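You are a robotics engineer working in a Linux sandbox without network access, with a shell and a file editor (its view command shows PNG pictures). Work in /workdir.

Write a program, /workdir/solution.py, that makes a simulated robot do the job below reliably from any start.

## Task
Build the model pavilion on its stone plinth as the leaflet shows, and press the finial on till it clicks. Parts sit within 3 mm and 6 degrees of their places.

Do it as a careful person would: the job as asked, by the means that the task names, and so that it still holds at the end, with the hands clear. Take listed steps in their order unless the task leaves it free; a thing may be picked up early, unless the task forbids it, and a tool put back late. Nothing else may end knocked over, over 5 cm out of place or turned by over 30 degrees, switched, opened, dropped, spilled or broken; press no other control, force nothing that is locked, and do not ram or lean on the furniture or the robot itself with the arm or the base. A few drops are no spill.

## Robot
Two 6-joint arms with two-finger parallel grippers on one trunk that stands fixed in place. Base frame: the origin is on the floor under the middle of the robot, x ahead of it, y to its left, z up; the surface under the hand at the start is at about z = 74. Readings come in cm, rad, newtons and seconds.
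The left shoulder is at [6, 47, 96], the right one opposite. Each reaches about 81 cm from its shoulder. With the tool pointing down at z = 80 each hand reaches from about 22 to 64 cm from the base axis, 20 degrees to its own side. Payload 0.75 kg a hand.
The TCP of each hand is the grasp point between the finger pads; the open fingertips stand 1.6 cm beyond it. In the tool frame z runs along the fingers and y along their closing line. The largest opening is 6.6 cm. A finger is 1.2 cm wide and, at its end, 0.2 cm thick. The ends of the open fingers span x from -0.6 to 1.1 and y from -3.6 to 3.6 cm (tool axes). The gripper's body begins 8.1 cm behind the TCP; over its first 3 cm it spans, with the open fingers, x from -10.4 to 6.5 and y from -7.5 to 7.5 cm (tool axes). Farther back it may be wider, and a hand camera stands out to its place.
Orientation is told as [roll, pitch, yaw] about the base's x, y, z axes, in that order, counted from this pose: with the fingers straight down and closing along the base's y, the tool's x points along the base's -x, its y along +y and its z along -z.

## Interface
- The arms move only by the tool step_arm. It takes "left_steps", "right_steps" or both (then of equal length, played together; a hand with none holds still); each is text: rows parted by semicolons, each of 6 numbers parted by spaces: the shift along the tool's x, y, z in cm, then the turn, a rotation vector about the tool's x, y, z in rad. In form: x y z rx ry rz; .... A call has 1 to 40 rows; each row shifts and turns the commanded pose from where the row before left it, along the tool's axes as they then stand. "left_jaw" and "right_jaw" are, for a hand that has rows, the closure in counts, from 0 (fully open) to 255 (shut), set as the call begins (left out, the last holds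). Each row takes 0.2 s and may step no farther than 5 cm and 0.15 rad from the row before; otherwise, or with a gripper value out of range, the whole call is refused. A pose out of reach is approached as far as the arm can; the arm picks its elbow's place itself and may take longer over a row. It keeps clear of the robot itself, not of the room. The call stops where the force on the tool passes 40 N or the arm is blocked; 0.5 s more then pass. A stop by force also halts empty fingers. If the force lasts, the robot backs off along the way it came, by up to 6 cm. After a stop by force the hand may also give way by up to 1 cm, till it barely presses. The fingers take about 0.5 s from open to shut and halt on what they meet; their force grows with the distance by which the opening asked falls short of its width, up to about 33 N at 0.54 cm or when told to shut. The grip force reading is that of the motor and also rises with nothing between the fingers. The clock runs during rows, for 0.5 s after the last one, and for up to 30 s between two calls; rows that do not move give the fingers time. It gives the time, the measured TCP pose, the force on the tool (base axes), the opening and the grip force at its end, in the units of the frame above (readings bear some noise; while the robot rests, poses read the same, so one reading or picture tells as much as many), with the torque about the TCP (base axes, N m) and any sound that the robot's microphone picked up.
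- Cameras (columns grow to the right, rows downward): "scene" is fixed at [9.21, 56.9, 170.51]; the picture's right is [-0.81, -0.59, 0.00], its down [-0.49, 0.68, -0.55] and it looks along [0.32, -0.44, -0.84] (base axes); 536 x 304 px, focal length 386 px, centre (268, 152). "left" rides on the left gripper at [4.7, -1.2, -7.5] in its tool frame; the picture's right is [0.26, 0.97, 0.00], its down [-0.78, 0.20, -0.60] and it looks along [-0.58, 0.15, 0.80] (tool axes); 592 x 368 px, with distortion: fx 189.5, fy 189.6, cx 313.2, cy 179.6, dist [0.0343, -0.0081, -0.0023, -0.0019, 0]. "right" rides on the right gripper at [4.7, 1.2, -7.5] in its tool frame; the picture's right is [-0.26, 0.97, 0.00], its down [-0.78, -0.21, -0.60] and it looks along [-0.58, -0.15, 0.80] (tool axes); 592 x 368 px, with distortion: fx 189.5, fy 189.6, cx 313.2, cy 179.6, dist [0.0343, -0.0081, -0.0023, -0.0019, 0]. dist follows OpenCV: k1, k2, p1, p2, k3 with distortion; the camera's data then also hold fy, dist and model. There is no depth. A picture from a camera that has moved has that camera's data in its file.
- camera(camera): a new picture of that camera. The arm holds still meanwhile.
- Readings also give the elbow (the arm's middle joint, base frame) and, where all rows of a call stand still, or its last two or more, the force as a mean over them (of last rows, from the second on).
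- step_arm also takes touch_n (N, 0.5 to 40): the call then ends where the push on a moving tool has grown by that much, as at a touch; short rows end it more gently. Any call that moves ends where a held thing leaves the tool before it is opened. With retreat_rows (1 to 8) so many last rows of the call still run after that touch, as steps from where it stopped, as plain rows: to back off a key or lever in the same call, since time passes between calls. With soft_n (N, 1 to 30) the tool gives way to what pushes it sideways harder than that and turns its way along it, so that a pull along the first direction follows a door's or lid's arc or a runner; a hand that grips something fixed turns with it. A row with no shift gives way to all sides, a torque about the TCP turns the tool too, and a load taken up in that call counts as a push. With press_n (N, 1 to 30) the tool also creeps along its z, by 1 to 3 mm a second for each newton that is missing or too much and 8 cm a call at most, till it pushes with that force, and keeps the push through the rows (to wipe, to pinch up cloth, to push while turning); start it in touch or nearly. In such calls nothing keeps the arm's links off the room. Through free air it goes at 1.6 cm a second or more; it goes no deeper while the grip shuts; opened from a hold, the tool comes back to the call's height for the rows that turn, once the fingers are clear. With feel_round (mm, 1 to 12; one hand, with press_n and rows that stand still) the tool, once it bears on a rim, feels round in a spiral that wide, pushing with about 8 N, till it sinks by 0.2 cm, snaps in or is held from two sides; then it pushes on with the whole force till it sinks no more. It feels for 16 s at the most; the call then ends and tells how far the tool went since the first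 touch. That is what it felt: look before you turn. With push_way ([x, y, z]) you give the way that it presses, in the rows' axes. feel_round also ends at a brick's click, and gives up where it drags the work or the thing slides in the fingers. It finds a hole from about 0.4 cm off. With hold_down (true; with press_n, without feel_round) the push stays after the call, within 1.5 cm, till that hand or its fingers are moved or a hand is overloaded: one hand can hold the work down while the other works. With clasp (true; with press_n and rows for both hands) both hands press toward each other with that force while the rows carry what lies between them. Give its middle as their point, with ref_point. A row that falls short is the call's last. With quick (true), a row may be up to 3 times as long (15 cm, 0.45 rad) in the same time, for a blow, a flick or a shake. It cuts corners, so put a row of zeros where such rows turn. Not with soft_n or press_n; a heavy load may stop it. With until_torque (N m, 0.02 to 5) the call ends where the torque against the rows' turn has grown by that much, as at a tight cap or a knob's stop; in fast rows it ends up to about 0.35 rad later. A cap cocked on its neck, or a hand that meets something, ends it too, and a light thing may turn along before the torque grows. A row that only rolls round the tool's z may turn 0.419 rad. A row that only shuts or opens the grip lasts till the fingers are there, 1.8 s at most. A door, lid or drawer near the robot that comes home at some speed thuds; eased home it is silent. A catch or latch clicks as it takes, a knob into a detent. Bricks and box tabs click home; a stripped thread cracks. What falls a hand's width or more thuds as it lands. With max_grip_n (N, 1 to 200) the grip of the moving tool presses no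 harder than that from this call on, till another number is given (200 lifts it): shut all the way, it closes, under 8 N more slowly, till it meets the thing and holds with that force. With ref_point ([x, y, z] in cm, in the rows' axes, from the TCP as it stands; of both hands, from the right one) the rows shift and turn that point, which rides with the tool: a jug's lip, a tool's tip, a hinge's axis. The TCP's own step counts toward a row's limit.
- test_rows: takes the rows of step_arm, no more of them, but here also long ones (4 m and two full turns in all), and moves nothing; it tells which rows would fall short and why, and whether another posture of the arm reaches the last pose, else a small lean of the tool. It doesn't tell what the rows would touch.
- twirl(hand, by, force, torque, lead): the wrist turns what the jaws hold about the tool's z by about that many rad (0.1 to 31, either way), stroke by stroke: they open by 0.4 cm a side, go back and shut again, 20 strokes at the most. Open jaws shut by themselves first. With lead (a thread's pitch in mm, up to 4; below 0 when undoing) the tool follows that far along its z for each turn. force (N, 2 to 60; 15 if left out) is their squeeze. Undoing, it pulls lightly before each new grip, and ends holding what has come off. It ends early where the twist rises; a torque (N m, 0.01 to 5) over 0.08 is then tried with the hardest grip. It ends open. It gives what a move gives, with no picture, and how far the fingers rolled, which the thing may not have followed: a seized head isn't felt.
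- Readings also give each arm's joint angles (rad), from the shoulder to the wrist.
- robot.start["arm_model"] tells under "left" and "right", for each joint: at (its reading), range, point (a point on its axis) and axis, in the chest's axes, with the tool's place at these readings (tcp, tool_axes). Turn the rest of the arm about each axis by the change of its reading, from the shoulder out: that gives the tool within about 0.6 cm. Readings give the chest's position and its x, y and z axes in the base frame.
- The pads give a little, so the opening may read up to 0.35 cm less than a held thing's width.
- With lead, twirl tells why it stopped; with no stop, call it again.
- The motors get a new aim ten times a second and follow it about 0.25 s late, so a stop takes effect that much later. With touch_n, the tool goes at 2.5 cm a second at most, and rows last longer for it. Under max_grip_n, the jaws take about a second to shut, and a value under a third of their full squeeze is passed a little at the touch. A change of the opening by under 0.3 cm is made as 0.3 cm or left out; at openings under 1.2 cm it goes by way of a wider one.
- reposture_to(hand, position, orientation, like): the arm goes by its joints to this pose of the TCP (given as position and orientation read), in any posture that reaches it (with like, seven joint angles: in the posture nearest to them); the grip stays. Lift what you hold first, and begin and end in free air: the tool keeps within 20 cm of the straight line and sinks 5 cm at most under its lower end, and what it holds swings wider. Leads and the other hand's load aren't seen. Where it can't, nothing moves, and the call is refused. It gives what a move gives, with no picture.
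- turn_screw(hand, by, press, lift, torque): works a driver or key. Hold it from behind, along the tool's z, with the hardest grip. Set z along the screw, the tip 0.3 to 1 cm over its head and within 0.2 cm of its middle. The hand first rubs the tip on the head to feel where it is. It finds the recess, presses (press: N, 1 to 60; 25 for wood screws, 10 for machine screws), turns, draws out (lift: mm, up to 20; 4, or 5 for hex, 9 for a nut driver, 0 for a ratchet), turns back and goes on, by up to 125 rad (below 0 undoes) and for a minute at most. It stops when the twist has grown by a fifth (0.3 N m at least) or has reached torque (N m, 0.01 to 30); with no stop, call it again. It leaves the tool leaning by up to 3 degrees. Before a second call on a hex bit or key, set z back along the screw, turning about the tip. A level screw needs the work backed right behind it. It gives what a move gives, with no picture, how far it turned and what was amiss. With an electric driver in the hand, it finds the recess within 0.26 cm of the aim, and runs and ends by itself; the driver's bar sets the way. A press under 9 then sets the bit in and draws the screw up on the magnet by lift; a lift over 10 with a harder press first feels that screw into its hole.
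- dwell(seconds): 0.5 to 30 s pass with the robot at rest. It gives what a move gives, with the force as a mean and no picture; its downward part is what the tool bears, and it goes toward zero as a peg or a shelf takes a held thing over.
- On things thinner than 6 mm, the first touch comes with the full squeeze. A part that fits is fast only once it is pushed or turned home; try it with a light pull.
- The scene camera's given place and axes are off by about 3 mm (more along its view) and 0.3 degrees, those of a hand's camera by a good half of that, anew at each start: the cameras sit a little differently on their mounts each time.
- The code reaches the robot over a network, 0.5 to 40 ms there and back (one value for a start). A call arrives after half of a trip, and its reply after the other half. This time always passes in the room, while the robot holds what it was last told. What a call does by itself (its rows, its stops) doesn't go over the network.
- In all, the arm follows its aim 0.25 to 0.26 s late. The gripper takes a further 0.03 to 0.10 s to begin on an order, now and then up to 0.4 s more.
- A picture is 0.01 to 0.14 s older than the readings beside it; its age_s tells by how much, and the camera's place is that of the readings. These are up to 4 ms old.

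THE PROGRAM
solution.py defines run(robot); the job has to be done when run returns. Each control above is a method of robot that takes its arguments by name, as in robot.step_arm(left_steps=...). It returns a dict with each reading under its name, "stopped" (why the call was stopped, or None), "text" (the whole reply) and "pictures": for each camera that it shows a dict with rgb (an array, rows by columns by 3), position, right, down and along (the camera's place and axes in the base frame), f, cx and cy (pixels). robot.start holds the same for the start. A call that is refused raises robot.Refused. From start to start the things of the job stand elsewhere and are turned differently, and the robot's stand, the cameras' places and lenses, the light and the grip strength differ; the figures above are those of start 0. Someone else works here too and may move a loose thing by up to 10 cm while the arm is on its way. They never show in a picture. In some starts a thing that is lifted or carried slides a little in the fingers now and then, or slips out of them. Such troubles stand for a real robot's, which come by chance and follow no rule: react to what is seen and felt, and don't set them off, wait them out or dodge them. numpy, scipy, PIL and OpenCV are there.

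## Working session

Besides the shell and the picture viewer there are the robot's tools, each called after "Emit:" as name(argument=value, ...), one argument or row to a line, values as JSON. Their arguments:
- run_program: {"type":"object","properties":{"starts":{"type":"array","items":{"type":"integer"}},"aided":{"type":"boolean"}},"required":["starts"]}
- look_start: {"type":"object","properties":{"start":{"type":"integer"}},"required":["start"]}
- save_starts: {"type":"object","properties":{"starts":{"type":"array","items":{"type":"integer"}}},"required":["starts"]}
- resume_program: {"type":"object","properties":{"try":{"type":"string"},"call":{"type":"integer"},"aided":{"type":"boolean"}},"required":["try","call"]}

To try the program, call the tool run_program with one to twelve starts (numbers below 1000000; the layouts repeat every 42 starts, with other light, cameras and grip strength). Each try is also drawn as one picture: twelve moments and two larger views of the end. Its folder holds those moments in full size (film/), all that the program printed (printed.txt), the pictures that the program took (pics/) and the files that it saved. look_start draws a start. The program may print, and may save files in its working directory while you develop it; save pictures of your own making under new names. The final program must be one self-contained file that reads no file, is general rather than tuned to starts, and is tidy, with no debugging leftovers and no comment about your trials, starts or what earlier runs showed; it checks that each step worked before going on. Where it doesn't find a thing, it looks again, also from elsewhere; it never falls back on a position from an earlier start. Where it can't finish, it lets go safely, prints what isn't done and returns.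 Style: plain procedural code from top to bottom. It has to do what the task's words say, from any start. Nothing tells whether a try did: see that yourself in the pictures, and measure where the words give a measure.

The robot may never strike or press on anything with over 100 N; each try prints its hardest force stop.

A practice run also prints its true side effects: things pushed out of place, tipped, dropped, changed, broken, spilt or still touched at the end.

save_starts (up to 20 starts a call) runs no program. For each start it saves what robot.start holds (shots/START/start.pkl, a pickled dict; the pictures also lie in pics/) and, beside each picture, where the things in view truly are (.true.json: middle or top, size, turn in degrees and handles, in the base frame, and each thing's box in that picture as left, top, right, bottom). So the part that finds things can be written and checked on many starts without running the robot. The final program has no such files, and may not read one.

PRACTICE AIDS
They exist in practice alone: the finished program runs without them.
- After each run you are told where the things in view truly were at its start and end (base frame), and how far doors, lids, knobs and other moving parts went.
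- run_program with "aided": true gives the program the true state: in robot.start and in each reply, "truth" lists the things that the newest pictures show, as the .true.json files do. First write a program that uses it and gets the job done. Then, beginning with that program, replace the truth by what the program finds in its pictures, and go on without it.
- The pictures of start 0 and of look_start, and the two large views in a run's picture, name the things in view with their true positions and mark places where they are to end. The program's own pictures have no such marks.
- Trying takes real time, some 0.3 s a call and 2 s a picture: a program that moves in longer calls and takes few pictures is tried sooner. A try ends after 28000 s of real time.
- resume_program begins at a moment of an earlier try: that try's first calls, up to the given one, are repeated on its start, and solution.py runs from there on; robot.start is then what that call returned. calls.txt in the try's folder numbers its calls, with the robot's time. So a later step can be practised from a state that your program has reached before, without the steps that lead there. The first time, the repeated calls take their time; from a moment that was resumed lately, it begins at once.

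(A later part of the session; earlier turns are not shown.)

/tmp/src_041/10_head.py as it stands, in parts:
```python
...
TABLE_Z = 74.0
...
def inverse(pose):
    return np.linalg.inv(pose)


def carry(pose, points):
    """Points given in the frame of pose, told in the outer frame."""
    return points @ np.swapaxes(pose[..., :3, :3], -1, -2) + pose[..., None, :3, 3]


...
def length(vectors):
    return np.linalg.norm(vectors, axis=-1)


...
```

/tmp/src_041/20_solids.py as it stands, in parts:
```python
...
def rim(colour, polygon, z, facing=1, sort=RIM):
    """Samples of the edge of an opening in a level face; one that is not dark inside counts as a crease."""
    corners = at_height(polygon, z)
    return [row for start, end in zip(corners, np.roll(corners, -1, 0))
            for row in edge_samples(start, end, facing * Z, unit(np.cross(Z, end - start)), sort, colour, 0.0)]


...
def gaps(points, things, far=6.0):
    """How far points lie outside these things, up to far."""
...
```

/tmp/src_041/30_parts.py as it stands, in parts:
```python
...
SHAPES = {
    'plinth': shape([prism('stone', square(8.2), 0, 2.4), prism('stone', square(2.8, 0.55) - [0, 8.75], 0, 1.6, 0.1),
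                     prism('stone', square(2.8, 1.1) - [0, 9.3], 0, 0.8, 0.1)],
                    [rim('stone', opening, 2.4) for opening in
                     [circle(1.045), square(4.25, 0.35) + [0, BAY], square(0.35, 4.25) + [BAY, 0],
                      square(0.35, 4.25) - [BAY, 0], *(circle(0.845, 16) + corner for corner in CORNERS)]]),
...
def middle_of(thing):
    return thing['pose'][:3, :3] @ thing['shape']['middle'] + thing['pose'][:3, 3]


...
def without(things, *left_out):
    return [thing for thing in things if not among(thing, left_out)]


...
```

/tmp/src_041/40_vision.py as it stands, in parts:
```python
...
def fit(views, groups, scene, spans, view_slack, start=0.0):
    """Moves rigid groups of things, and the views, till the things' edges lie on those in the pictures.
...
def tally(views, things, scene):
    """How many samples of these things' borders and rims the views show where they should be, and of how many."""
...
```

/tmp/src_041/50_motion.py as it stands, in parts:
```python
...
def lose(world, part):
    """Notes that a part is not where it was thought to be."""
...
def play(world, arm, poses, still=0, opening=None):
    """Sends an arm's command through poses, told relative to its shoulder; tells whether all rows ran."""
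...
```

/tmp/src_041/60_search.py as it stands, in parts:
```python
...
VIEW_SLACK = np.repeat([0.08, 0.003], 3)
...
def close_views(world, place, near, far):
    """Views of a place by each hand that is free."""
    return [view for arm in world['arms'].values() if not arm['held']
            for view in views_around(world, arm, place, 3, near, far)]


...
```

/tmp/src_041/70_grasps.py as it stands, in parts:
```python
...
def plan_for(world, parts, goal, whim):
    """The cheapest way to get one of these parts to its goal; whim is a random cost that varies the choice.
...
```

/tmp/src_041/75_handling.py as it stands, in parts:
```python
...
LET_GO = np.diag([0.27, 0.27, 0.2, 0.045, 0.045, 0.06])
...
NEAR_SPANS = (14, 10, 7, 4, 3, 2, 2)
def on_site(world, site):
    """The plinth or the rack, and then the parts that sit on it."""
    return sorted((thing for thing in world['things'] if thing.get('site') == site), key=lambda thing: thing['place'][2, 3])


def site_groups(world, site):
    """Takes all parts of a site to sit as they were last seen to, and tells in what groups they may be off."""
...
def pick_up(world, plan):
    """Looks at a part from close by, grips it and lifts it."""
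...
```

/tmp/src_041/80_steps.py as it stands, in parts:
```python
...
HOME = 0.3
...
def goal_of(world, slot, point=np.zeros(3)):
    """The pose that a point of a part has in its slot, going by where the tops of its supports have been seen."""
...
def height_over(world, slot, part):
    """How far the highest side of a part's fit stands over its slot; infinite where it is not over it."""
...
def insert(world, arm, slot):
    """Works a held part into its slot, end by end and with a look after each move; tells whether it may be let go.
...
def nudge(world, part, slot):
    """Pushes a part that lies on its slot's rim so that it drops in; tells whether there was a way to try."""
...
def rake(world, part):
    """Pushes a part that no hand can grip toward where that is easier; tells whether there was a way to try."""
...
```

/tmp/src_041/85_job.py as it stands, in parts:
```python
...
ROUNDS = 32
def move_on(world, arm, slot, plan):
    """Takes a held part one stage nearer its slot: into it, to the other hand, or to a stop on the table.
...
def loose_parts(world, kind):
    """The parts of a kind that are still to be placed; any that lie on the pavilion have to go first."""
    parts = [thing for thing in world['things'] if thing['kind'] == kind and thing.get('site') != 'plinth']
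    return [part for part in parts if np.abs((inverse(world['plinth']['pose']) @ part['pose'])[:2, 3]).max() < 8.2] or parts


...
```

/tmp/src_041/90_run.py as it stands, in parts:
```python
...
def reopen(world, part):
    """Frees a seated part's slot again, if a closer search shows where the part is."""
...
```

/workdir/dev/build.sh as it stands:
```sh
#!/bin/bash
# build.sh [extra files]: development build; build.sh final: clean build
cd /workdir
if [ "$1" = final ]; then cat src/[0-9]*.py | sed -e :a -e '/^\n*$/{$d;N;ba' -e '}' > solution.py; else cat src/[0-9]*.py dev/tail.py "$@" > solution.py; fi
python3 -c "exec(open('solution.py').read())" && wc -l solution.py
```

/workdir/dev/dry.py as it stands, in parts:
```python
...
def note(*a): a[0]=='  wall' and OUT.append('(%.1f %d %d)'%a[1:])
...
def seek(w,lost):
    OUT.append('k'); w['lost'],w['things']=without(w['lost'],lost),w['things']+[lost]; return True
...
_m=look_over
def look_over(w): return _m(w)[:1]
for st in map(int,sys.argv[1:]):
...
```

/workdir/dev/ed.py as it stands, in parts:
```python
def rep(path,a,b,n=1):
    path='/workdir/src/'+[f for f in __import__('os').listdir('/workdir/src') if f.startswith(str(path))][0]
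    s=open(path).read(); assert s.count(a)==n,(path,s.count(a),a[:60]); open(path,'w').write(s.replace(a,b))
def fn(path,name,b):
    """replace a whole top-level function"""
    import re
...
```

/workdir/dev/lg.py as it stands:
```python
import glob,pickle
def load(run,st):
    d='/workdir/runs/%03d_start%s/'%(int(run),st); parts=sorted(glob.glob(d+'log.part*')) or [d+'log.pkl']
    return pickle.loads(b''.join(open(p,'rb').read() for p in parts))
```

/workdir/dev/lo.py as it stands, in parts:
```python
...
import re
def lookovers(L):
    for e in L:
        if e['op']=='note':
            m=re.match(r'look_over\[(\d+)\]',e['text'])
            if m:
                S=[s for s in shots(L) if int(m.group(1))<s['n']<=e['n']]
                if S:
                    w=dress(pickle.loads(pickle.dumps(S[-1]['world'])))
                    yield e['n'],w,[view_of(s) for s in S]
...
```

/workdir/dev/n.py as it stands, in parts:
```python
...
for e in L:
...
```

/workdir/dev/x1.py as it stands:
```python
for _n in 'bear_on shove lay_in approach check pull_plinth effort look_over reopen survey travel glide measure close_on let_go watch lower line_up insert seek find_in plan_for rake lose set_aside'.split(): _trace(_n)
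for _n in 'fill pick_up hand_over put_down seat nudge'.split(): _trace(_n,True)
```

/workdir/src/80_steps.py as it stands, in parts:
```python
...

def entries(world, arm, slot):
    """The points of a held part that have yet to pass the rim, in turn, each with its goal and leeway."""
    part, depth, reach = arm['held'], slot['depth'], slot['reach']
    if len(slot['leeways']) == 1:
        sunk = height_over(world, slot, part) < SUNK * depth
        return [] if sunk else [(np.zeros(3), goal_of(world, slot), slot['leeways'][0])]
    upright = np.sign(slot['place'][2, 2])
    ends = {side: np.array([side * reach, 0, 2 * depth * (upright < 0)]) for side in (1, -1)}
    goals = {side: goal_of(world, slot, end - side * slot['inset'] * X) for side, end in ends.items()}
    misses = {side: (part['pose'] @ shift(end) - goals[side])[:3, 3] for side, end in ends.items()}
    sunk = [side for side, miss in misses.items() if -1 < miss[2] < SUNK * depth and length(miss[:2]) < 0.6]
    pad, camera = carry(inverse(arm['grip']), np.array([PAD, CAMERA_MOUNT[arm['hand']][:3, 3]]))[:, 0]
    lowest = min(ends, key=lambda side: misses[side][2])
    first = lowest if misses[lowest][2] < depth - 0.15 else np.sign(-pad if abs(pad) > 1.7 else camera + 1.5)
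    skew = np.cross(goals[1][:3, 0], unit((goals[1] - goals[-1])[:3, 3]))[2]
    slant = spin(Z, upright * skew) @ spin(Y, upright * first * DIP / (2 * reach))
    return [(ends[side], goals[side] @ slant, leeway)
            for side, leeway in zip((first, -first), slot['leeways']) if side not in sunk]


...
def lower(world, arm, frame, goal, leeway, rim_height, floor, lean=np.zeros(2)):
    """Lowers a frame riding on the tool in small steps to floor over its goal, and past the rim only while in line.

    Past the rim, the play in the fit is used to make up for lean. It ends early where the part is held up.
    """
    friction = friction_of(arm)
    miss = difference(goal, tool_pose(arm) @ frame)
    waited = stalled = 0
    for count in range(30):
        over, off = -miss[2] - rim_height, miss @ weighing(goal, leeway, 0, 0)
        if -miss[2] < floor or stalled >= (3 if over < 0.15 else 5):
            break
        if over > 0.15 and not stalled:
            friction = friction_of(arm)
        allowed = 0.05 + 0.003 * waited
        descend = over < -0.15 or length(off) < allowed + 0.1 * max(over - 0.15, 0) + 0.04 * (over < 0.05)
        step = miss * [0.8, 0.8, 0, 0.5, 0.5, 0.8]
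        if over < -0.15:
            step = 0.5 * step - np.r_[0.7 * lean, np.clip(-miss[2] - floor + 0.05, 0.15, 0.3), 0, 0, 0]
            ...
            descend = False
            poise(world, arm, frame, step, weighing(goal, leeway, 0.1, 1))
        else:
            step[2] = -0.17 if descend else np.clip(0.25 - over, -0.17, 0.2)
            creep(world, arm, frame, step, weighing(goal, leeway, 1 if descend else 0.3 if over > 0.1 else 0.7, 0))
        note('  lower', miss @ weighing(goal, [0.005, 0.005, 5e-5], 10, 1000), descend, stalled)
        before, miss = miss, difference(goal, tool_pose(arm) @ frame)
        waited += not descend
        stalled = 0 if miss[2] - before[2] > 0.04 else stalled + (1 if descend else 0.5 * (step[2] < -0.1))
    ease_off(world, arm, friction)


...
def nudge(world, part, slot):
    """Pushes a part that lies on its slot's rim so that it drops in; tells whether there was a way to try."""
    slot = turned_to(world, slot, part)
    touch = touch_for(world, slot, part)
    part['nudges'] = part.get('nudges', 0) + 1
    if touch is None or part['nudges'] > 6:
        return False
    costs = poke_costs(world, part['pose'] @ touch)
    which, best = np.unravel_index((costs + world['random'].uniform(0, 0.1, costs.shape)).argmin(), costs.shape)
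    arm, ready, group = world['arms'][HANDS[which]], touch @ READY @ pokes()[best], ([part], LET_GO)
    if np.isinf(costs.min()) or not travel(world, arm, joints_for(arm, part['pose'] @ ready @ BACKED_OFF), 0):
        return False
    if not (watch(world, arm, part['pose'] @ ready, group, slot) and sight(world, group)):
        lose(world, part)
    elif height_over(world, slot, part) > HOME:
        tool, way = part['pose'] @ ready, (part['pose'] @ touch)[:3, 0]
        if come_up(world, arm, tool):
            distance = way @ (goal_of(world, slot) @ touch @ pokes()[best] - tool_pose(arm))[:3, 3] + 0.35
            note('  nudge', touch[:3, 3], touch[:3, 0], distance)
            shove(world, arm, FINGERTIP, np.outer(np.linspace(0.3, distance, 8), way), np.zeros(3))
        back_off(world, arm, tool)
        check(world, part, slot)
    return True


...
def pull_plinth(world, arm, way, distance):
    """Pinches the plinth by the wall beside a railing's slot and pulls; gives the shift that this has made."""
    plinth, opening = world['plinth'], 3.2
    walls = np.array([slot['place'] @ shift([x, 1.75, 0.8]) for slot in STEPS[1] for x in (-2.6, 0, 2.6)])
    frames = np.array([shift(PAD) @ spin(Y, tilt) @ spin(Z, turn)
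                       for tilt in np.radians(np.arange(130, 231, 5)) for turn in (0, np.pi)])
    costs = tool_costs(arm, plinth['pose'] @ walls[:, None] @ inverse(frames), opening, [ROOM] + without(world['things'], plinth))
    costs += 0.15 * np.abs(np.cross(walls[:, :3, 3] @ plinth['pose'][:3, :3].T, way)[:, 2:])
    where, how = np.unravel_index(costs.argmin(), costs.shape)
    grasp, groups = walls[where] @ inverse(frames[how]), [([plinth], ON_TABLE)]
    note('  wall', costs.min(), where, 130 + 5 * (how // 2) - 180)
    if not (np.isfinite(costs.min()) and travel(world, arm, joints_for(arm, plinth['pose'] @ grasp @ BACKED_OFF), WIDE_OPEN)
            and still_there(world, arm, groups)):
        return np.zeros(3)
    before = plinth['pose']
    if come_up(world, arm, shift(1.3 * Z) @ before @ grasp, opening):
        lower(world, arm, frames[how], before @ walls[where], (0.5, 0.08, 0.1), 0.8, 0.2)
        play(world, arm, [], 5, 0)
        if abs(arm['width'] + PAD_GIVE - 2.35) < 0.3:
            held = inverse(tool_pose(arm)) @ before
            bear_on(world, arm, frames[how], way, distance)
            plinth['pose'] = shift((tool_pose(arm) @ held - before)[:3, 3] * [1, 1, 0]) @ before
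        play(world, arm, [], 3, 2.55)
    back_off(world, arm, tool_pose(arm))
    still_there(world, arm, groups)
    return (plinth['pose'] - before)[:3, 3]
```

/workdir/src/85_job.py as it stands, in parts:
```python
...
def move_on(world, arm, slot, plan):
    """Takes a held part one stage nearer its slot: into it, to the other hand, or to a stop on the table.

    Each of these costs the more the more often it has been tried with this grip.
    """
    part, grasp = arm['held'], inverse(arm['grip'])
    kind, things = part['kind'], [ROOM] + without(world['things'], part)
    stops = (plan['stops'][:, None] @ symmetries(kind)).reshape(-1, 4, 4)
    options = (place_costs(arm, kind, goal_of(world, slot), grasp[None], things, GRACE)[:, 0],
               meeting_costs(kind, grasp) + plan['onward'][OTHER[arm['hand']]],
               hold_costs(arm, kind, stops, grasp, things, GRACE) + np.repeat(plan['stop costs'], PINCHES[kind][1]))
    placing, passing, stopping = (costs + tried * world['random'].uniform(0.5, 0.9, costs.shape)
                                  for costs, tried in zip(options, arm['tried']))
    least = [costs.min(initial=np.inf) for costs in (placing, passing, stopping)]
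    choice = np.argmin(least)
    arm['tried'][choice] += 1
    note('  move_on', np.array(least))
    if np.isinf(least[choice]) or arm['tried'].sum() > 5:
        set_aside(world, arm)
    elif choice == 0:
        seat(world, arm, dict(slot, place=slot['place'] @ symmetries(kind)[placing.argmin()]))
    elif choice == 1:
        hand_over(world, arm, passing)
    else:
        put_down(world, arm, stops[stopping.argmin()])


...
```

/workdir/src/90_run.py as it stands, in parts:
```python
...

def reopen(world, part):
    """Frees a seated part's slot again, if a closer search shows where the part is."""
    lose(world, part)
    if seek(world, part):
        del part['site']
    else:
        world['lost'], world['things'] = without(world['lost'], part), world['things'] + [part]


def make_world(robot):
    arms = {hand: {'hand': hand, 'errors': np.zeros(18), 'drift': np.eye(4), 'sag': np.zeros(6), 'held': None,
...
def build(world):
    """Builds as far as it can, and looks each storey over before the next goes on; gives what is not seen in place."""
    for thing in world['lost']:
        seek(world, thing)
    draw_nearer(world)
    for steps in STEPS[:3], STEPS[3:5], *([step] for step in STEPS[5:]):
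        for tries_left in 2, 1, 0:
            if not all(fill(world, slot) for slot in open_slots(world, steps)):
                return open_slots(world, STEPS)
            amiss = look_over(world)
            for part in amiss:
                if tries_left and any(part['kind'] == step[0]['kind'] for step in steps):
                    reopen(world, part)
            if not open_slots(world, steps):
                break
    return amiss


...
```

```bash
cd /workdir/dev; tail -3 /tmp/lo2.txt | cut -c1-200; pkill -f lo.py; cat ed.py; cat > /tmp/e.py <<'E'
from ed import *
fn(85,'look_over','''def look_over(world, kinds):
    """Measures the pavilion from all sides, and parts of these kinds more freely; gives those not seen in their places.

    Beams and lantern, which show poorly, are told by the roofs that rest on them.
    """
    base, *parts = on_site(world, 'plinth')
    views, amiss = close_views(world, (middle_of(base) + middle_of(parts[-1])) / 2, 20, 28), []
    fit(views, site_groups(world, 'plinth'), world['things'], NEAR_SPANS[2:], 4 * VIEW_SLACK)

    def share_of(part):
        good, count = tally(views, [part], world['things'])
        return (good + 10) / (count + 10)

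    for part in parts:
        share, pose = share_of(part), part['pose']
        if part['kind'] in kinds:
            fit(views, [([part], LET_GO)], world['things'], NEAR_SPANS[1:], np.zeros(6))
            if share_of(part) < share + 0.05:
                part['pose'] = pose
        part['seen'] = inverse(base['pose']) @ part['pose']
        offset = part['seen'] - part['place']
        lift = np.abs(carry(offset, part['shape']['points'])[:, 2]).max() * (part['kind'] in kinds)
        note('  inspect', part['kind'], share, 10 * offset[:3, 3], 10 * lift)
        if max(length(offset[:3, 3]), lift) > HOME or (share < 0.3 and part['kind'] not in ('beam', 'lantern')):
            amiss.append(part)
    return amiss
''')
fn(85,'reopen','''def reopen(world, part):
    """Frees a seated part's slot again, and the slots over it, if a closer search shows where the part is."""
    lose(world, part)
    if seek(world, part):
        for thing in on_site(world, 'plinth'):
            if thing is part or thing['place'][2, 3] > part['place'][2, 3] + 1:
                del thing['site']
    else:
        world['lost'], world['things'] = without(world['lost'], part), world['things'] + [part]
''')
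rep(85,'''            amiss = look_over(world)
            for part in amiss:
                if tries_left and any(part['kind'] == step[0]['kind'] for step in steps):
''','''            amiss = look_over(world, kinds)
            for part in amiss:
                if tries_left and part['kind'] in kinds:
''')
rep(85,'''        for tries_left in 2, 1, 0:
''','''        kinds = [step[0]['kind'] for step in steps]
        for tries_left in 2, 1, 0:
''')
fn(85,'fill','''def in_the_way(world, slot):
    """The loose parts of its kind that lie in or across a slot, the topmost first."""
    probes = carry(goal_of(world, slot), SHAPES[slot['kind']]['probes'])
    return sorted((part for part in loose_parts(world, slot['kind']) if gaps(probes, [part]).min() < 0.6),
                  key=lambda part: -part['pose'][2, 3])


def fill(world, slot):
    """Gets a part into a slot, going on from whatever has become of it; tells whether one sits there."""
    kind, place, plan, baffled = slot['kind'], slot['place'], None, 0
    for count in range(ROUNDS):
        for thing in world['lost']:
            if thing['kind'] in (kind, 'plinth') and not any(seek(world, thing) for _ in range(3)):
                return False
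        holders, parts = [arm for arm in world['arms'].values() if arm['held']], loose_parts(world, kind)
        for part in parts:
            if not holders and is_home(world, slot, part):
                part.update(site='plinth', place=place, seen=place, pose=world['plinth']['pose'] @ place)
                return True
        with contextlib.suppress(Slipped):
            if holders:
                move_on(world, holders[0], slot, plan)
            elif not any(nudge(world, part, slot) for part in parts):
                plan = plan_for(world, in_the_way(world, slot)[:1] or parts, goal_of(world, slot), 0.2 * count)
                if np.isfinite(plan['cost']):
                    pick_up(world, plan)
                elif not rake(world, plan['part']):
                    baffled += 1
                    lose(world, plan['part'])
        if baffled == 3:
            break
    return False
''')
rep(85,"arm['tried'].sum() > 5:","arm['tried'].sum() > 5 or without(in_the_way(world, slot), part):")
rep(80,'''def entries(world, arm, slot):''','''def is_home(world, slot, part):
    """Whether a part sits in its slot. Less is allowed a long part, whose one end may still lie on the rim."""
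    if part['kind'] == 'finial':
        return 'clicked' in part
    return height_over(world, slot, part) <= (0.18 if part['kind'] in ('railing', 'beam') else HOME)


def entries(world, arm, slot):''')
rep(80,"    elif height_over(world, slot, part) > HOME:","    elif not is_home(world, slot, part):")
rep(80,'''    part['nudges'] = part.get('nudges', 0) + 1
    if touch is None or part['nudges'] > 6:
''','''    part['nudges'] = part.get('nudges', 0) + (touch is not None)
    if touch is None or part['nudges'] > 6:
''')
rep(80,'''    Past the rim, the play in the fit is used to make up for lean. It ends early where the part is held up.
''','''    Past the rim, the play in the fit is used to make up for lean. It ends early where the part is held up,
    and on top of the columns, which give way, also where it sinks much less than it is told to.
''')
rep(80,"    waited = stalled = 0\n","    waited = stalled = behind = 0\n")
rep(80,"stalled >= (3 if over < 0.15 else 5):","stalled >= (3 if over < 0.15 else 5) or (behind > 0.55 and goal[2, 3] > TABLE_Z + 10):")
rep(80,'''        stalled = 0 if miss[2] - before[2] > 0.04 else stalled + (1 if descend else 0.5 * (step[2] < -0.1))
''','''        sunk = miss[2] - before[2]
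        stalled = 0 if sunk > 0.04 else stalled + (1 if descend else 0.5 * (step[2] < -0.1))
        behind = max(behind - step[2] - sunk, 0) * (over < 0.15)
''')
E
python3 -c "import sys; sys.path.insert(0,'.'); exec(open('/tmp/e.py').read())"; grep -n "def carry" -A4 ../src/10_head.py; grep -n "def shape" -A22 ../src/20_solids.py; grep -n "def gaps" -A14 ../src/20_solids.py
```

```text
041:94 1330 6 col 0.97>0.97 0.0/0.1 | col 0.90>0.89 -0.1/0.1 | col 1.00>1.00 -0.2/0.4 | col 1.00>1.00 -0.2/0.2 | rai 0.80>0.80 -0.1/0.5 | rai 0.81>0.83 -0.7/1.3 | rai 0.89>0.89 -0.1/0.3 | tab 0.63>0.6
041:94 1414 6 col 0.94>0.94 0.0/0.1 | col 0.94>0.94 -0.1/0.2 | col 0.92>0.89 -0.2/0.4 | col 1.00>1.00 -0.2/0.2 | rai 0.84>0.78 3.6/4.8 | rai 0.67>0.75 1.5/3.5 | rai 0.88>0.87 0.0/0.0 | tab 0.66>0.66 0
041:94 1492 6 col 0.94>0.94 0.0/0.1 | col 0.89>0.90 -0.1/0.1 | col 1.00>1.00 -0.2/0.3 | col 1.00>0.98 -0.2/0.3 | rai 0.84>0.85 0.3/0.5 | rai 0.92>0.87 -0.6/0.8 | rai 0.82>0.91 0.4/0.9 | tab 0.66>0.65 
def rep(path,a,b,n=1):
    path='/workdir/src/'+[f for f in __import__('os').listdir('/workdir/src') if f.startswith(str(path))][0]
    s=open(path).read(); assert s.count(a)==n,(path,s.count(a),a[:60]); open(path,'w').write(s.replace(a,b))
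def fn(path,name,b):
    """replace a whole top-level function"""
    import re
    path='/workdir/src/'+[f for f in __import__('os').listdir('/workdir/src') if f.startswith(str(path))][0]
    s=open(path).read(); m=re.search(r'^def %s\(.*?\n\n\n'%name,s,re.S|re.M); assert m,name
    open(path,'w').write(s[:m.start()]+(b.strip('\n')+'\n\n\n' if b.strip() else '')+s[m.end():])
59:def carry(pose, points):
60-    """Points given in the frame of pose, told in the outer frame."""
61-    return points @ np.swapaxes(pose[..., :3, :3], -1, -2) + pose[..., None, :3, 3]
62-
63-
69:def shape(solids, rims=(), edges=None):
70-    """A thing made of convex bodies, with the edges that show on its outside."""
71-    if edges is None:
72-        edges = np.vstack([body['edges'] for body in solids])
73-    for face, next_face in ((6, 9), (9, 6)):
74-        beside = edges[:, :3] + 0.02 * edges[:, face:face + 3] - 0.01 * edges[:, next_face:next_face + 3]
75-        edges = edges[np.min([body_gaps(body, beside) for body in solids], 0) >= 0]
76-    points = np.vstack([body['points'] for body in solids])
77-    middle = (points.min(0) + points.max(0)) / 2
78-    return {'solids': solids, 'edges': np.vstack([edges, *rims]), 'points': points, 'middle': middle,
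79-            'radius': length(points - middle).max(),
80-            'probes': thinned(np.vstack([points] + [body['edges'][:, :3] for body in solids]), 1.2)}
81-
82-
83-def gaps(points, things, far=6.0):
84-    """How far points lie outside these things, up to far."""
85-    flat = points.reshape(-1, 3)
86-    gap = (np.zeros(points.shape[:-1]) + far).ravel()
87-    squares = (flat ** 2).sum(1)
88-    for thing in things:
89-        middle = middle_of(thing)
90-        near = np.flatnonzero(squares - 2 * flat @ middle + middle @ middle < (gap + thing['shape']['radius']) ** 2)
91-        local = (flat[near] - thing['pose'][:3, 3]) @ thing['pose'][:3, :3]
83:def gaps(points, things, far=6.0):
84-    """How far points lie outside these things, up to far."""
85-    flat = points.reshape(-1, 3)
86-    gap = (np.zeros(points.shape[:-1]) + far).ravel()
87-    squares = (flat ** 2).sum(1)
88-    for thing in things:
89-        middle = middle_of(thing)
90-        near = np.flatnonzero(squares - 2 * flat @ middle + middle @ middle < (gap + thing['shape']['radius']) ** 2)
91-        local = (flat[near] - thing['pose'][:3, 3]) @ thing['pose'][:3, :3]
92-        for body in thing['shape']['solids'] if len(near) else ():
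93-            gap[near] = np.minimum(gap[near], body_gaps(body, local))
94-    return gap.reshape(points.shape[:-1])
95-
96-Traceback (most recent call last):
  File "<string>", line 1, in <module>
    import sys; sys.path.insert(0,'.'); exec(open('/tmp/e.py').read())
                                        ~~~~^^^^^^^^^^^^^^^^^^^^^^^^^^
  File "<string>", line 2, in <module>
  File "/workdir/dev/ed.py", line 8, in fn
    s=open(path).read(); m=re.search(r'^def %s\(.*?\n\n\n'%name,s,re.S|re.M); assert m,name
                                                                                     ^
AssertionError: look_over
```

```bash
cd /workdir/dev; sed -i "s/fn(85,'look_over'/fn(90,'look_over'/; s/fn(85,'reopen'/fn(90,'reopen'/; s/rep(85,'''            amiss = look_over/rep(90,'''            amiss = look_over/; s/rep(85,'''        for tries_left/rep(90,'''        for tries_left/" /tmp/e.py; python3 -c "import sys; sys.path.insert(0,'.'); exec(open('/tmp/e.py').read())"; python3 n.py 041 86 85 100 . | cut -c1-170; python3 - <<'E'
import lg,numpy as np
for st,a,b in (('86',88,97),):
  L=lg.load('041',st)
  for e in L:
    if e['op']=='step_arm' and a<=e['n']<=b:
        h='left' if 'left_steps' in e['kw'] else 'right'; r=e['reply']
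        print(e['n'],h,e['kw'].get(h+'_jaw'),r[h+'_position'],r[h+'_ft_force'],r[h+'_width'],r[h+'_grasp_force'])
E
```

```text
85  press 7 0.07 [ 0.04 0.04 -0.09 -0.90 -0.06 1.57]
86  press 10 0.32 [ 0.10 0.09 -0.09 -4.37 -2.32 -1.12]
87  press 10 0.63 [ 0.38 0.36 -0.07 -12.27 -6.00 -8.89]
88  press 10 0.93 [ 0.36 0.34 0.11 -11.19 -7.96 -7.49]
89  press 10 1.22 [ 0.09 0.09 0.19 -6.79 -5.71 -1.41]
90  press 10 1.53 [ 0.17 0.16 -0.01 -4.11 -4.64 -4.14]
91  press 10 1.92 [-0.35 -0.34 0.26 -0.00 1.49 2.00]
92  press 10 2.33 [-0.69 -0.66 0.36 -2.82 3.11 0.76]
93  press 10 2.76 [-0.85 -0.81 0.25 -2.79 2.98 -0.23]
94 bear_on[83] left [-0.69 0.73 0. ] 2.41 -> None 0.0s
95 STOP stopped in row 2 (left hand): the force on the tool passed its limit at 40 N (the readings are from after the stop); the commanded pose is now the measured one []
96 glide[95] left -> True 0.0s
97 glide[96] left -> True 0.0s
98 measure[97] -> [0.99 1. ] 0.1s
98 pull_plinth[67] left [-0.69 0.73 0. ] 2.41 -> [-1.67 2.17 0. ] 0.2s
98  wall 0.45 8 25
100 travel[98] left [ 0. -0.35 1.75 0. 1.45 0. ] -> True 0.0s
88 left None [47.4, 7.19, 77.74] [12.8, -16.4, 0.8] 2.36 31.7
89 left None [47.2, 7.39, 77.76] [12.4, -17.2, 0.8] 2.36 31.8
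90 left None [47.04, 7.67, 77.73] [11.9, -15.5, 0.9] 2.36 31.9
91 left None [46.81, 7.98, 77.72] [12.7, -17.0, 0.9] 2.36 31.9
92 left None [46.55, 8.29, 77.73] [12.4, -16.2, 1.2] 2.36 32.2
93 left None [46.27, 8.61, 77.69] [12.7, -14.9, 0.1] 2.36 32.3
94 left None [46.27, 8.6, 77.7] [-0.5, 2.5, 0.4] 2.36 32.7
95 left 156 [46.27, 8.77, 77.73] [-1.1, 1.3, 3.6] 3.27 0.2
96 left None [45.58, 8.51, 80.15] [6.0, -8.0, -4.9] 2.96 0.0
97 left None [43.78, 8.71, 83.57] [5.8, -8.3, -3.1] 2.96 0.1
```

```bash
cd /workdir/dev; python3 - <<'E'
import lg,numpy as np,collections
for st in ('86','105','102'):
  L=lg.load('041',st); J={}; M=collections.defaultdict(list)
  for e in L:
    if e['op']=='step_arm' and 'reply' in e:
        h='left' if 'left_steps' in e['kw'] else 'right'; r=e['reply']
        if h+'_jaw' in e['kw']: J[h]=e['kw'][h+'_jaw']
        elif h in J and r[h+'_grasp_force']<2: M[J[h]].append(r[h+'_width'])
  print(st,[(k,round(6.6*(1-k/255),2),float(np.median(v)),float(np.ptp(v).round(2))) for k,v in sorted(M.items())])
E
python3 n.py 041 102 1200 1335 'STOP|seat|insert |lower |glide|measure' | cut -c1-150 | head -40
```

```text
86 [(0, 6.6, 6.57, 0.07), (30, 5.82, 5.85, 0.0), (46, 5.41, 5.43, 0.0), (47, 5.38, 5.36, 0.0), (76, 4.63, 4.6, 0.04), (79, 4.56, 4.56, 0.0), (83, 4.45, 4.41, 0.0), (85, 4.4, 4.41, 0.0), (102, 3.96, 3.99, 0.0), (116, 3.6, 3.57, 0.0), (131, 3.21, 3.19, 0.12), (139, 3.0, 3.0, 0.0), (141, 2.95, 2.96, 0.0), (156, 2.56, 2.96, 0.41), (170, 2.2, 2.2, 0.0)]
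105 [(0, 6.6, 6.6, 0.04), (30, 5.82, 5.87, 0.0), (46, 5.41, 5.46, 0.0), (47, 5.38, 5.37, 0.0), (76, 4.63, 4.62, 0.0), (79, 4.56, 4.55, 0.0), (84, 4.43, 4.4, 0.0), (85, 4.4, 4.38, 0.0), (102, 3.96, 4.0, 0.0), (115, 3.62, 3.61, 0.0), (116, 3.6, 3.59, 0.0), (119, 3.52, 3.5, 0.0), (131, 3.21, 3.19, 0.07), (139, 3.0, 2.99, 0.0), (141, 2.95, 2.97, 0.0), (156, 2.56, 2.76, 0.42), (170, 2.2, 2.2, 0.06)]
102 [(0, 6.6, 6.59, 0.04), (30, 5.82, 5.79, 0.0), (46, 5.41, 5.38, 0.0), (47, 5.38, 5.36, 0.0), (58, 5.1, 5.09, 0.0), (77, 4.61, 4.62, 0.0), (79, 4.56, 4.54, 0.0), (91, 4.24, 4.23, 0.02), (102, 3.96, 3.97, 0.0), (104, 3.91, 3.86, 0.0), (116, 3.6, 3.59, 0.0), (131, 3.21, 3.19, 0.17), (141, 2.95, 3.0, 0.0), (156, 2.56, 2.58, 0.02), (170, 2.2, 2.2, 0.03)]
1202 measure[1201] -> [0.9 1. ] 0.0s
1203 glide[1202] right 0.60 3.89 -> True 0.0s
1204 glide[1203] right 0.30 -> True 0.0s
1208 glide[1204] right 0.17 -> True 0.0s
1210 glide[1209] right -> True 0.0s
1211 glide[1210] right -> True 0.0s
1214 measure[1213] -> [0.84 1. ] 0.0s
1215 glide[1214] right 0.90 -> True 0.0s
1216 glide[1215] right 0.30 -> True 0.0s
1220 measure[1218] -> [0.8 0.56 0.33] 3.0s
1220  insert 1 False 0. [ -1.03 -3.23 -15.54 8.32 -11.72 28.40]
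1221  lower [ -1.03 -3.23 -15.54 8.32 -11.72 28.40] False 0
1222  lower [ -0.09 -2.60 -10.54 -16.70 -21.24 30.44] False 0
1223  lower [ 1.61 -1.99 -9.82 -25.70 -14.06 38.72] False 0
1224  lower [ 1.70 -1.09 -10.29 -28.14 -13.46 41.55] False 0.
1225  lower [ 0.01 -0.02 -11.34 -32.14 -8.94 30.10] True 0.
1226  lower [ -0.04 -0.14 -11.22 -32.58 -9.30 31.16 ] True 1.
1227  lower [ -0.53 -0.44 -9.26 -35.59 -5.10 30.94] True 0
1228  lower [ 0.04 -0.00 -7.43 -42.19 -1.23 37.64] True 0
1229  lower [ -0.02 -0.51 -8.22 -34.26 -6.78 40.11] True 1
1230  lower [ -0.39 -0.55 -7.82 -31.54 -6.64 39.14] True 2
1233 measure[1231] -> [0.67 0.45 0.47] 2.4s
1233  insert 1 True 0. [ -2.27 -0.02 -7.15 -73.69 -5.57 -20.19]
1237 glide[1233] right 0.18 -> True 0.0s
1239 measure[1237] -> [0.72 0.41 0.49] 2.8s
1239  insert 1 False 0. [ 2.10 -1.01 -11.82 2.85 -15.11 42.32]
1240  lower [ 2.2 -0.83 -11.82 2.85 -15.11 42.32] False 0
1241  lower [ -0.79 -0.11 -9.18 -9.22 -19.56 26.06] True 0
1242  lower [ -0.47 -0.21 -7.75 -16.61 -14.44 26.58] True 0
1243  lower [ 0.50 0.50 -7.04 -22.15 -9.83 29.01] True 0
1244  lower [ 0.06 -0.83 -6.85 -13.69 -11.96 32.37] True 1
1245  lower [ -0.14 -1.15 -6.93 -10.63 -12.18 33.43] True 2
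1246  lower [ -0.73 -1.25 -5.40 -12.48 -11.41 32.46] True 0
1247  lower [ -1.06 -2.02 -3.58 -14.33 -12.86 31.79 ] True 0
1248  lower [ -1.85 -2.35 -2.71 -12.29 -14.68 34.07] True 0
1249  lower [ -1.90 -2.17 -2.41 -14.20 -14.07 34.00] True 1
1250  lower [ -3.06 -2.22 -2.37 -14.95 -10.09 26.67] True 2
1253 measure[1251] -> [0.78 0.45 0.38] 2.9s
1265 STOP stopped in row 2 (right hand): the force on the tool passed its limit at 40 N (the readings are from after the stop); the commanded pose is 
1268 glide[1267] right -> True 0.0s
```

```bash
cd /workdir/dev; cat > /tmp/e.py <<'E'
from ed import *
rep(80,"play(world, arm, [], 3, 2.55)","play(world, arm, [], 3, arm['width'] + 0.35)")
E
python3 -c "import sys; sys.path.insert(0,'.'); exec(open('/tmp/e.py').read())"; time python3 dry.py 3 2>&1 | tail -12 | cut -c1-200; ./build.sh dev/x1.py
```

```text
Traceback (most recent call last):
  File "/workdir/dev/dry.py", line 56, in <module>
    take_readings(w,w['robot'].r()); build(w); withdraw(w)
                                     ~~~~~^^^
  File "/workdir/src/90_run.py", line 95, in build
    amiss = look_over(world, kinds)
TypeError: look_over() takes 1 positional argument but 2 were given
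2369 solution.py
real	0m29.050s
user	0m28.001s
sys	0m0.930s
```

```bash
cd /workdir/dev; grep -n look_over dry.py; sed -i 's/def look_over(w):/def look_over(w,k):/; s/_lo(w)/_lo(w,k)/' dry.py; grep -n -A3 'def look_over' dry.py
```

```text
51:_m=look_over
52:def look_over(w): return _m(w)[:1]
52:def look_over(w,k): return _m(w)[:1]
53-for st in map(int,sys.argv[1:]):
54-    w=layout(st); w['plinth']['place']=UPRIGHT; upgrade(w); w['robot']=Sim(w); OUT.clear(); t=time.time(); P=w['plinth']['pose']; w.setdefault('lost',[])
55-    for h,a in w['arms'].items(): a.update(command=forward(DRAWN_IN),sag=np.zeros(6),lag=USUAL_LAG,doubt=(0.3*USUAL_LAG[:,None,None])**2*np.eye(2),fixed=False,held=None,drift=np.eye(4))
```

```bash
cd /workdir/dev; sed -i 's/return _m(w)\[:1\]/return _m(w,k)[:1]/' dry.py;  time python3 dry.py 3 2>&1 | tail -12 | cut -c1-400
```

```text
3  ta1:pavi. ra37:phavssi. ra100:pavssi.n ra166:pavssi. co213:pavi. co255:pavi. co306:pavi. co348:pavi.k co412:k co434: be458:phavi. be514:pavi. be554:pavvsi.n be616:pavvsi.n la705:pavi. la764:pavi. sm823:pavi. fi882:pavi. 945 [0. 0.] 73s
real	1m13.483s
user	1m12.332s
sys	0m0.882s
```

Emit:
run_program(
  starts=[86,100,126,129,130,131,132,133,134,137,138,140],
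  aided=true,
)

```text
start 86: the program ran to its end; ended at 1756 s after 1046 calls; force stops 0; side effects: none; picture: runs/042_start86/film.png
truly, at the start (base frame, cm): 
truly, at the end (base frame, cm): 
Not done. Not seen in place: beam, large roof, lantern, small roof, finial
calls 1046 pictures 225 cpu 147 real 1952

start 100: the program ran to its end; ended at 1917 s after 1248 calls; force stops 0; side effects: none; picture: runs/042_start100/film.png
truly, at the start (base frame, cm): 
truly, at the end (base frame, cm): stone plinth middle [48.9, -7.2, 75.2], turned 5.0 degrees; pavilion column middle [53.8, -0.1, 80.7], turned -9.0 degrees; pavilion column middle [54.7, -11.0, 80.7], turned -70.0 degrees; pavilion column middle [43.8, -12.0, 80.7], turned -27.0 degrees; pavilion column middle [42.8, -1.1, 80.7], turned 127.0 degrees; pavilion railing middle [43.3, -6.5, 77.7], turned 95.0 degrees; pavilion railing middle [54.3, -5.6, 77.7], turned 95.0 degrees; pavilion railing middle [48.2, -0.6, 77.7], turned -175.0 degrees; model table middle [48.8, -6.1, 77.5], turned 60.0 degrees; large pavilion roof middle [48.9, -5.9, 88.5], turned -85.0 degrees; pavilion lantern middle [48.9, -5.9, 92.1], turned -85.0 degrees; small pavilion roof middle [48.9, -5.9, 96.1], turned 95.0 degrees; roof finial middle [48.9, -5.9, 99.7], turned 173.0 degrees
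Not done. Not seen in place: beam
calls 1248 pictures 256 cpu 167 real 2434

start 126: the program ran to its end; ended at 1723 s after 1097 calls; force stops 0; side effects: none; picture: runs/042_start126/film.png
truly, at the start (base frame, cm): 
truly, at the end (base frame, cm): stone plinth middle [37.6, 1.2, 75.2], turned 97.0 degrees; pavilion column middle [42.6, -3.7, 80.7], turned -8.0 degrees; pavilion column middle [31.7, -5.1, 80.7], turned 66.0 degrees; pavilion column middle [41.3, 7.2, 80.7], turned 20.0 degrees; pavilion column middle [30.3, 5.8, 80.7], turned 6.0 degrees; pavilion railing middle [31.0, 0.5, 77.7], turned -83.0 degrees; pavilion railing middle [37.1, -4.4, 77.7], turned 7.0 degrees; model table middle [36.5, 1.0, 77.5], turned 68.0 degrees; pavilion beam middle [37.2, -4.4, 85.9], turned 7.0 degrees; pavilion beam middle [35.9, 6.6, 85.9], turned 7.0 degrees; large pavilion roof middle [36.5, 1.0, 88.5], turned 97.0 degrees; pavilion lantern middle [36.5, 1.0, 92.1], turned 97.0 degrees; small pavilion roof middle [36.5, 1.0, 96.1], turned 8.0 degrees; roof finial middle [36.5, 1.0, 99.7], turned -172.0 degrees; parts holder middle [36.3, 32.7, 74.9], turned -95.0 degrees
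The pavilion is built.
calls 1097 pictures 242 cpu 181 real 2184

start 129: the program ran to its end; ended at 1904 s after 1220 calls; force stops 0; side effects: none; picture: runs/042_start129/film.png
truly, at the start (base frame, cm): 
truly, at the end (base frame, cm): stone plinth middle [46.9, 4.7, 75.2], turned -155.0 degrees; pavilion column middle [54.7, 1.0, 80.7], turned -8.0 degrees; pavilion column middle [44.7, -3.6, 80.7], turned -18.0 degrees; pavilion column middle [40.1, 6.4, 80.7], turned -35.0 degrees; pavilion column middle [50.1, 11.0, 80.7], turned 113.0 degrees; pavilion railing middle [49.7, -1.3, 77.7], turned 25.0 degrees; pavilion railing middle [42.4, 1.4, 77.7], turned 115.0 degrees; pavilion railing middle [52.4, 6.1, 77.7], turned 115.0 degrees; model table middle [47.4, 3.7, 77.5], turned 19.0 degrees; large pavilion roof middle [47.4, 3.6, 88.5], turned 115.0 degrees; small pavilion roof middle [47.4, 3.6, 96.1], turned -65.0 degrees; roof finial middle [47.4, 3.6, 99.7], turned -174.0 degrees; parts holder middle [27.9, 31.2, 74.9], turned -93.0 degrees
The pavilion is built.
calls 1220 pictures 267 cpu 166 real 2422

start 130: the program ran to its end; ended at 1704 s after 1054 calls; force stops 0; side effects: none; picture: runs/042_start130/film.png
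truly, at the start (base frame, cm): 
truly, at the end (base frame, cm): stone plinth middle [49.0, 2.7, 75.2], turned -72.0 degrees; pavilion column middle [57.0, -0.6, 80.7], turned -16.0 degrees; pavilion column middle [46.5, -3.9, 80.7], turned -56.0 degrees; pavilion column middle [43.1, 6.6, 80.7], turned 61.0 degrees; pavilion column middle [53.6, 10.0, 80.7], turned -161.0 degrees; pavilion railing middle [48.3, 8.2, 77.7], turned -162.0 degrees; pavilion railing middle [55.3, 4.7, 77.7], turned -72.0 degrees; pavilion railing middle [51.7, -2.2, 77.7], turned -162.0 degrees; model table middle [50.0, 3.0, 77.5], turned 116.0 degrees; large pavilion roof middle [50.1, 3.0, 88.5], turned -72.0 degrees; small pavilion roof middle [50.2, 3.1, 96.1], turned -72.0 degrees; roof finial middle [50.2, 3.1, 99.7], turned -91.0 degrees; parts holder middle [35.6, 28.3, 74.9], turned -84.0 degrees
The pavilion is built.
calls 1054 pictures 240 cpu 184 real 2269

start 131: the program ran to its end; ended at 1597 s after 1007 calls; force stops 0; side effects: none; picture: runs/042_start131/film.png
truly, at the start (base frame, cm): 
truly, at the end (base frame, cm): stone plinth middle [41.4, 6.3, 75.2], turned 70.0 degrees; pavilion column middle [43.7, -0.3, 80.7], turned 12.0 degrees; pavilion column middle [37.0, 13.7, 80.7], turned 40.0 degrees; pavilion column middle [33.3, 3.4, 80.7], turned 38.0 degrees; pavilion railing middle [35.2, 8.5, 77.7], turned 71.0 degrees; pavilion railing middle [42.2, 11.9, 77.7], turned 160.0 degrees; pavilion railing middle [38.5, 1.6, 77.7], turned 160.0 degrees; large pavilion roof middle [40.4, 6.7, 88.5], turned 160.0 degrees; pavilion lantern middle [40.4, 6.7, 92.1], turned 160.0 degrees; small pavilion roof middle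 [40.4, 6.8, 96.1], turned -110.0 degrees; roof finial middle [40.4, 6.8, 99.7], turned -171.0 degrees; parts holder middle [25.3, 31.7, 74.9], turned -91.0 degrees
The pavilion is built.
calls 1007 pictures 224 cpu 148 real 1960

start 132: the program ran to its end; ended at 1660 s after 1118 calls; force stops 0; side effects: none; picture: runs/042_start132/film.png
truly, at the start (base frame, cm): 
truly, at the end (base frame, cm): stone plinth middle [34.2, 5.7, 75.2], turned -132.0 degrees; pavilion column middle [35.4, -2.9, 80.7], turned 137.0 degrees; pavilion column middle [34.6, 12.7, 80.7], turned 168.0 degrees; pavilion column middle [27.2, 4.5, 80.7], turned 152.0 degrees; pavilion railing middle [38.7, 9.0, 77.7], turned -42.0 degrees; pavilion railing middle [31.2, 0.9, 77.7], turned -42.0 degrees; large pavilion roof middle [35.2, 5.0, 88.5], turned -132.0 degrees; pavilion lantern middle [35.1, 5.0, 92.2], turned -42.0 degrees; small pavilion roof middle [35.1, 5.1, 96.1], turned -132.0 degrees; roof finial middle [35.1, 5.1, 99.7], turned -61.0 degrees; parts holder middle [29.7, 32.5, 74.9], turned -94.0 degrees
The pavilion is built.
calls 1118 pictures 236 cpu 169 real 2105

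start 133: the program ran to its end; ended at 2089 s after 1282 calls; force stops 1, the hardest at 40 N; side effects: none; picture: runs/042_start133/film.png
truly, at the start (base frame, cm): stone plinth middle [45.4, -9.6, 75.2], turned -83.0 degrees; pavilion column middle [35.3, 27.8, 80.2], turned -90.0 degrees; pavilion column middle [35.3, 22.2, 80.2], turned -90.0 degrees; pavilion column middle [29.7, 27.8, 80.2], turned -90.0 degrees; pavilion column middle [29.7, 22.2, 80.2], turned -90.0 degrees; pavilion railing middle [32.4, 17.0, 77.1], turned 0.0 degrees; pavilion railing middle [32.4, 12.5, 77.1], turned 0.0 degrees; pavilion railing middle [32.4, 8.0, 77.1], turned 0.0 degrees; model table middle [27.9, -2.0, 75.9], turned -73.0 degrees; pavilion beam middle [39.5, 37.6, 74.7], turned 169.0 degrees; pavilion beam middle [59.0, -3.8, 74.7], turned -95.0 degrees; pavilion beam middle [51.4, 24.0, 74.7], turned -92.0 degrees; pavilion beam middle [60.8, 18.6, 74.7], turned -67.0 degrees; large pavilion roof middle [50.3, -32.7, 76.6], turned -12.0 degrees; pavilion lantern middle [33.9, -44.2, 75.9], turned -43.0 degrees; small pavilion roof middle [31.5, -33.3, 76.7], turned -16.0 degrees
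truly, at the end (base frame, cm): stone plinth middle [42.0, -10.5, 75.2], turned -82.0 degrees; pavilion column middle [47.8, -4.2, 80.7], turned -69.0 degrees; pavilion column middle [36.9, -5.6, 80.7], turned -130.0 degrees; pavilion column middle [38.3, -16.5, 80.7], turned 22.0 degrees; pavilion column middle [49.2, -15.1, 80.7], turned -173.0 degrees; pavilion railing middle [43.7, -15.8, 77.7], turned 8.0 degrees; pavilion railing middle [48.5, -9.7, 77.7], turned 97.0 degrees; large pavilion roof middle [43.1, -10.2, 88.4], turned -83.0 degrees; pavilion lantern middle [43.1, -10.2, 92.1], turned 98.0 degrees; small pavilion roof middle [43.2, -10.2, 96.1], turned 99.0 degrees; roof finial middle [43.2, -10.2, 99.7], turned 172.0 degrees
The pavilion is built.
calls 1282 pictures 278 cpu 185 real 2534

start 134: the program ran to its end; ended at 1657 s after 1053 calls; force stops 0; side effects: none; picture: runs/042_start134/film.png
truly, at the start (base frame, cm): 
truly, at the end (base frame, cm): stone plinth middle [33.1, -2.9, 75.2], turned -176.0 degrees; pavilion column middle [38.3, 1.8, 80.7], turned -71.0 degrees; pavilion column middle [27.3, 1.1, 80.7], turned -41.0 degrees; pavilion railing middle [27.7, -4.4, 77.7], turned 94.0 degrees; large pavilion roof middle [33.2, -4.0, 88.5], turned -176.0 degrees; pavilion lantern middle [33.3, -4.1, 92.1], turned 4.0 degrees; small pavilion roof middle [33.3, -4.1, 96.1], turned -176.0 degrees; roof finial middle [33.3, -4.1, 99.7], turned -70.0 degrees; parts holder middle [30.3, 24.8, 74.9], turned -88.0 degrees
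The pavilion is built.
calls 1053 pictures 229 cpu 160 real 2078

start 137: the program ran to its end; ended at 1854 s after 1186 calls; force stops 0; side effects: none; picture: runs/042_start137/film.png
truly, at the start (base frame, cm): 
truly, at the end (base frame, cm): stone plinth middle [52.0, -14.1, 75.2], turned -21.0 degrees; pavilion column middle [45.3, -16.3, 80.7], turned -82.0 degrees; pavilion column middle [49.2, -6.0, 80.7], turned -52.0 degrees; pavilion column middle [55.6, -20.1, 80.7], turned -110.0 degrees; pavilion railing middle [47.2, -11.2, 77.7], turned 70.0 degrees; pavilion railing middle [57.5, -15.1, 77.7], turned 70.0 degrees; pavilion railing middle [54.3, -7.9, 77.7], turned -20.0 degrees; model table middle [52.4, -13.1, 77.5], turned 15.0 degrees; large pavilion roof middle [52.5, -13.1, 88.5], turned 70.0 degrees; pavilion lantern middle [52.5, -13.1, 92.1], turned 69.0 degrees; small pavilion roof middle [52.5, -13.1, 96.1], turned 69.0 degrees; roof finial middle [52.5, -13.1, 99.7], turned 165.0 degrees
The pavilion is built.
calls 1186 pictures 264 cpu 186 real 2440

start 138: the program ran to its end; ended at 2082 s after 1325 calls; force stops 0; side effects: none; picture: runs/042_start138/film.png
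truly, at the start (base frame, cm): 
truly, at the end (base frame, cm): stone plinth middle [47.9, 4.2, 75.2], turned -92.0 degrees; pavilion column middle [54.3, -1.5, 80.7], turned -4.0 degrees; pavilion column middle [43.8, 9.9, 80.7], turned 26.0 degrees; pavilion column middle [43.3, -1.1, 80.7], turned -165.0 degrees; pavilion railing middle [49.2, 9.7, 77.7], turned 178.0 degrees; pavilion railing middle [48.8, -1.3, 77.7], turned 178.0 degrees; pavilion railing middle [54.5, 4.0, 77.7], turned 87.0 degrees; model table middle [49.1, 4.2, 77.5], turned 50.0 degrees; pavilion beam middle [54.6, 4.0, 85.9], turned -92.0 degrees; large pavilion roof middle [49.1, 4.1, 88.4], turned 88.0 degrees; pavilion lantern middle [49.1, 4.1, 92.1], turned 88.0 degrees; small pavilion roof middle [49.1, 4.2, 96.1], turned -2.0 degrees; roof finial middle [49.1, 4.2, 99.7], turned -169.0 degrees; parts holder middle [29.9, 29.2, 74.9], turned -94.0 degrees
The pavilion is built.
calls 1325 pictures 284 cpu 243 real 3011

start 140: the program ran to its end; ended at 1750 s after 1181 calls; force stops 0; side effects: none; picture: runs/042_start140/film.png
truly, at the start (base frame, cm): stone plinth middle [39.3, -9.1, 75.2], turned 55.0 degrees; pavilion column middle [32.5, 28.8, 80.2], turned -86.0 degrees; pavilion column middle [32.9, 23.2, 80.2], turned -86.0 degrees; pavilion column middle [26.9, 28.4, 80.2], turned -86.0 degrees; pavilion column middle [27.3, 22.8, 80.2], turned -86.0 degrees; pavilion railing middle [30.5, 17.8, 77.1], turned 4.0 degrees; pavilion railing middle [30.8, 13.3, 77.1], turned 4.0 degrees; pavilion railing middle [31.2, 8.8, 77.1], turned 4.0 degrees; model table middle [61.7, 19.3, 75.9], turned 143.0 degrees; pavilion beam middle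 [36.2, 38.4, 74.7], turned -43.0 degrees; pavilion beam middle [39.9, 13.7, 74.7], turned -96.0 degrees; pavilion beam middle [46.4, 22.1, 74.7], turned -108.0 degrees; pavilion beam middle [55.6, 19.7, 74.7], turned -84.0 degrees; large pavilion roof middle [44.9, -33.4, 76.6], turned -88.0 degrees; pavilion lantern middle [22.8, -44.3, 75.9], turned 4.0 degrees; small pavilion roof middle [24.5, -34.1, 76.7], turned -79.0 degrees
truly, at the end (base frame, cm): stone plinth middle [39.3, -9.1, 75.2], turned 55.0 degrees; pavilion column middle [45.9, -7.1, 80.8], turned 10.0 degrees; pavilion column middle [39.8, -16.2, 80.8], turned -18.0 degrees; pavilion column middle [30.7, -9.9, 80.7], turned -35.0 degrees; pavilion column middle [37.0, -0.8, 80.7], turned 134.0 degrees; pavilion railing middle [35.2, -13.0, 77.7], turned 145.0 degrees; pavilion railing middle [33.9, -5.3, 77.7], turned 55.0 degrees; pavilion railing middle [41.5, -4.0, 77.7], turned -35.0 degrees; model table middle [38.4, -8.5, 77.5], turned 35.0 degrees; pavilion beam middle [33.8, -5.3, 85.9], turned 55.0 degrees; pavilion beam middle [42.3, -11.4, 85.9], turned -129.0 degrees; pavilion beam middle [41.4, -4.0, 86.3], turned 144.0 degrees; pavilion beam middle [55.6, 19.7, 74.7], turned -84.0 degrees; large pavilion roof middle [44.9, -33.4, 76.6], turned -88.0 degrees; pavilion lantern middle [22.8, -44.3, 75.9], turned 4.0 degrees; small pavilion roof middle [24.5, -34.1, 76.7], turned -79.0 degrees
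RuntimeError('slot takes too long') (2325, 'f')
calls 1181 pictures 248 cpu 211 real 2202
```

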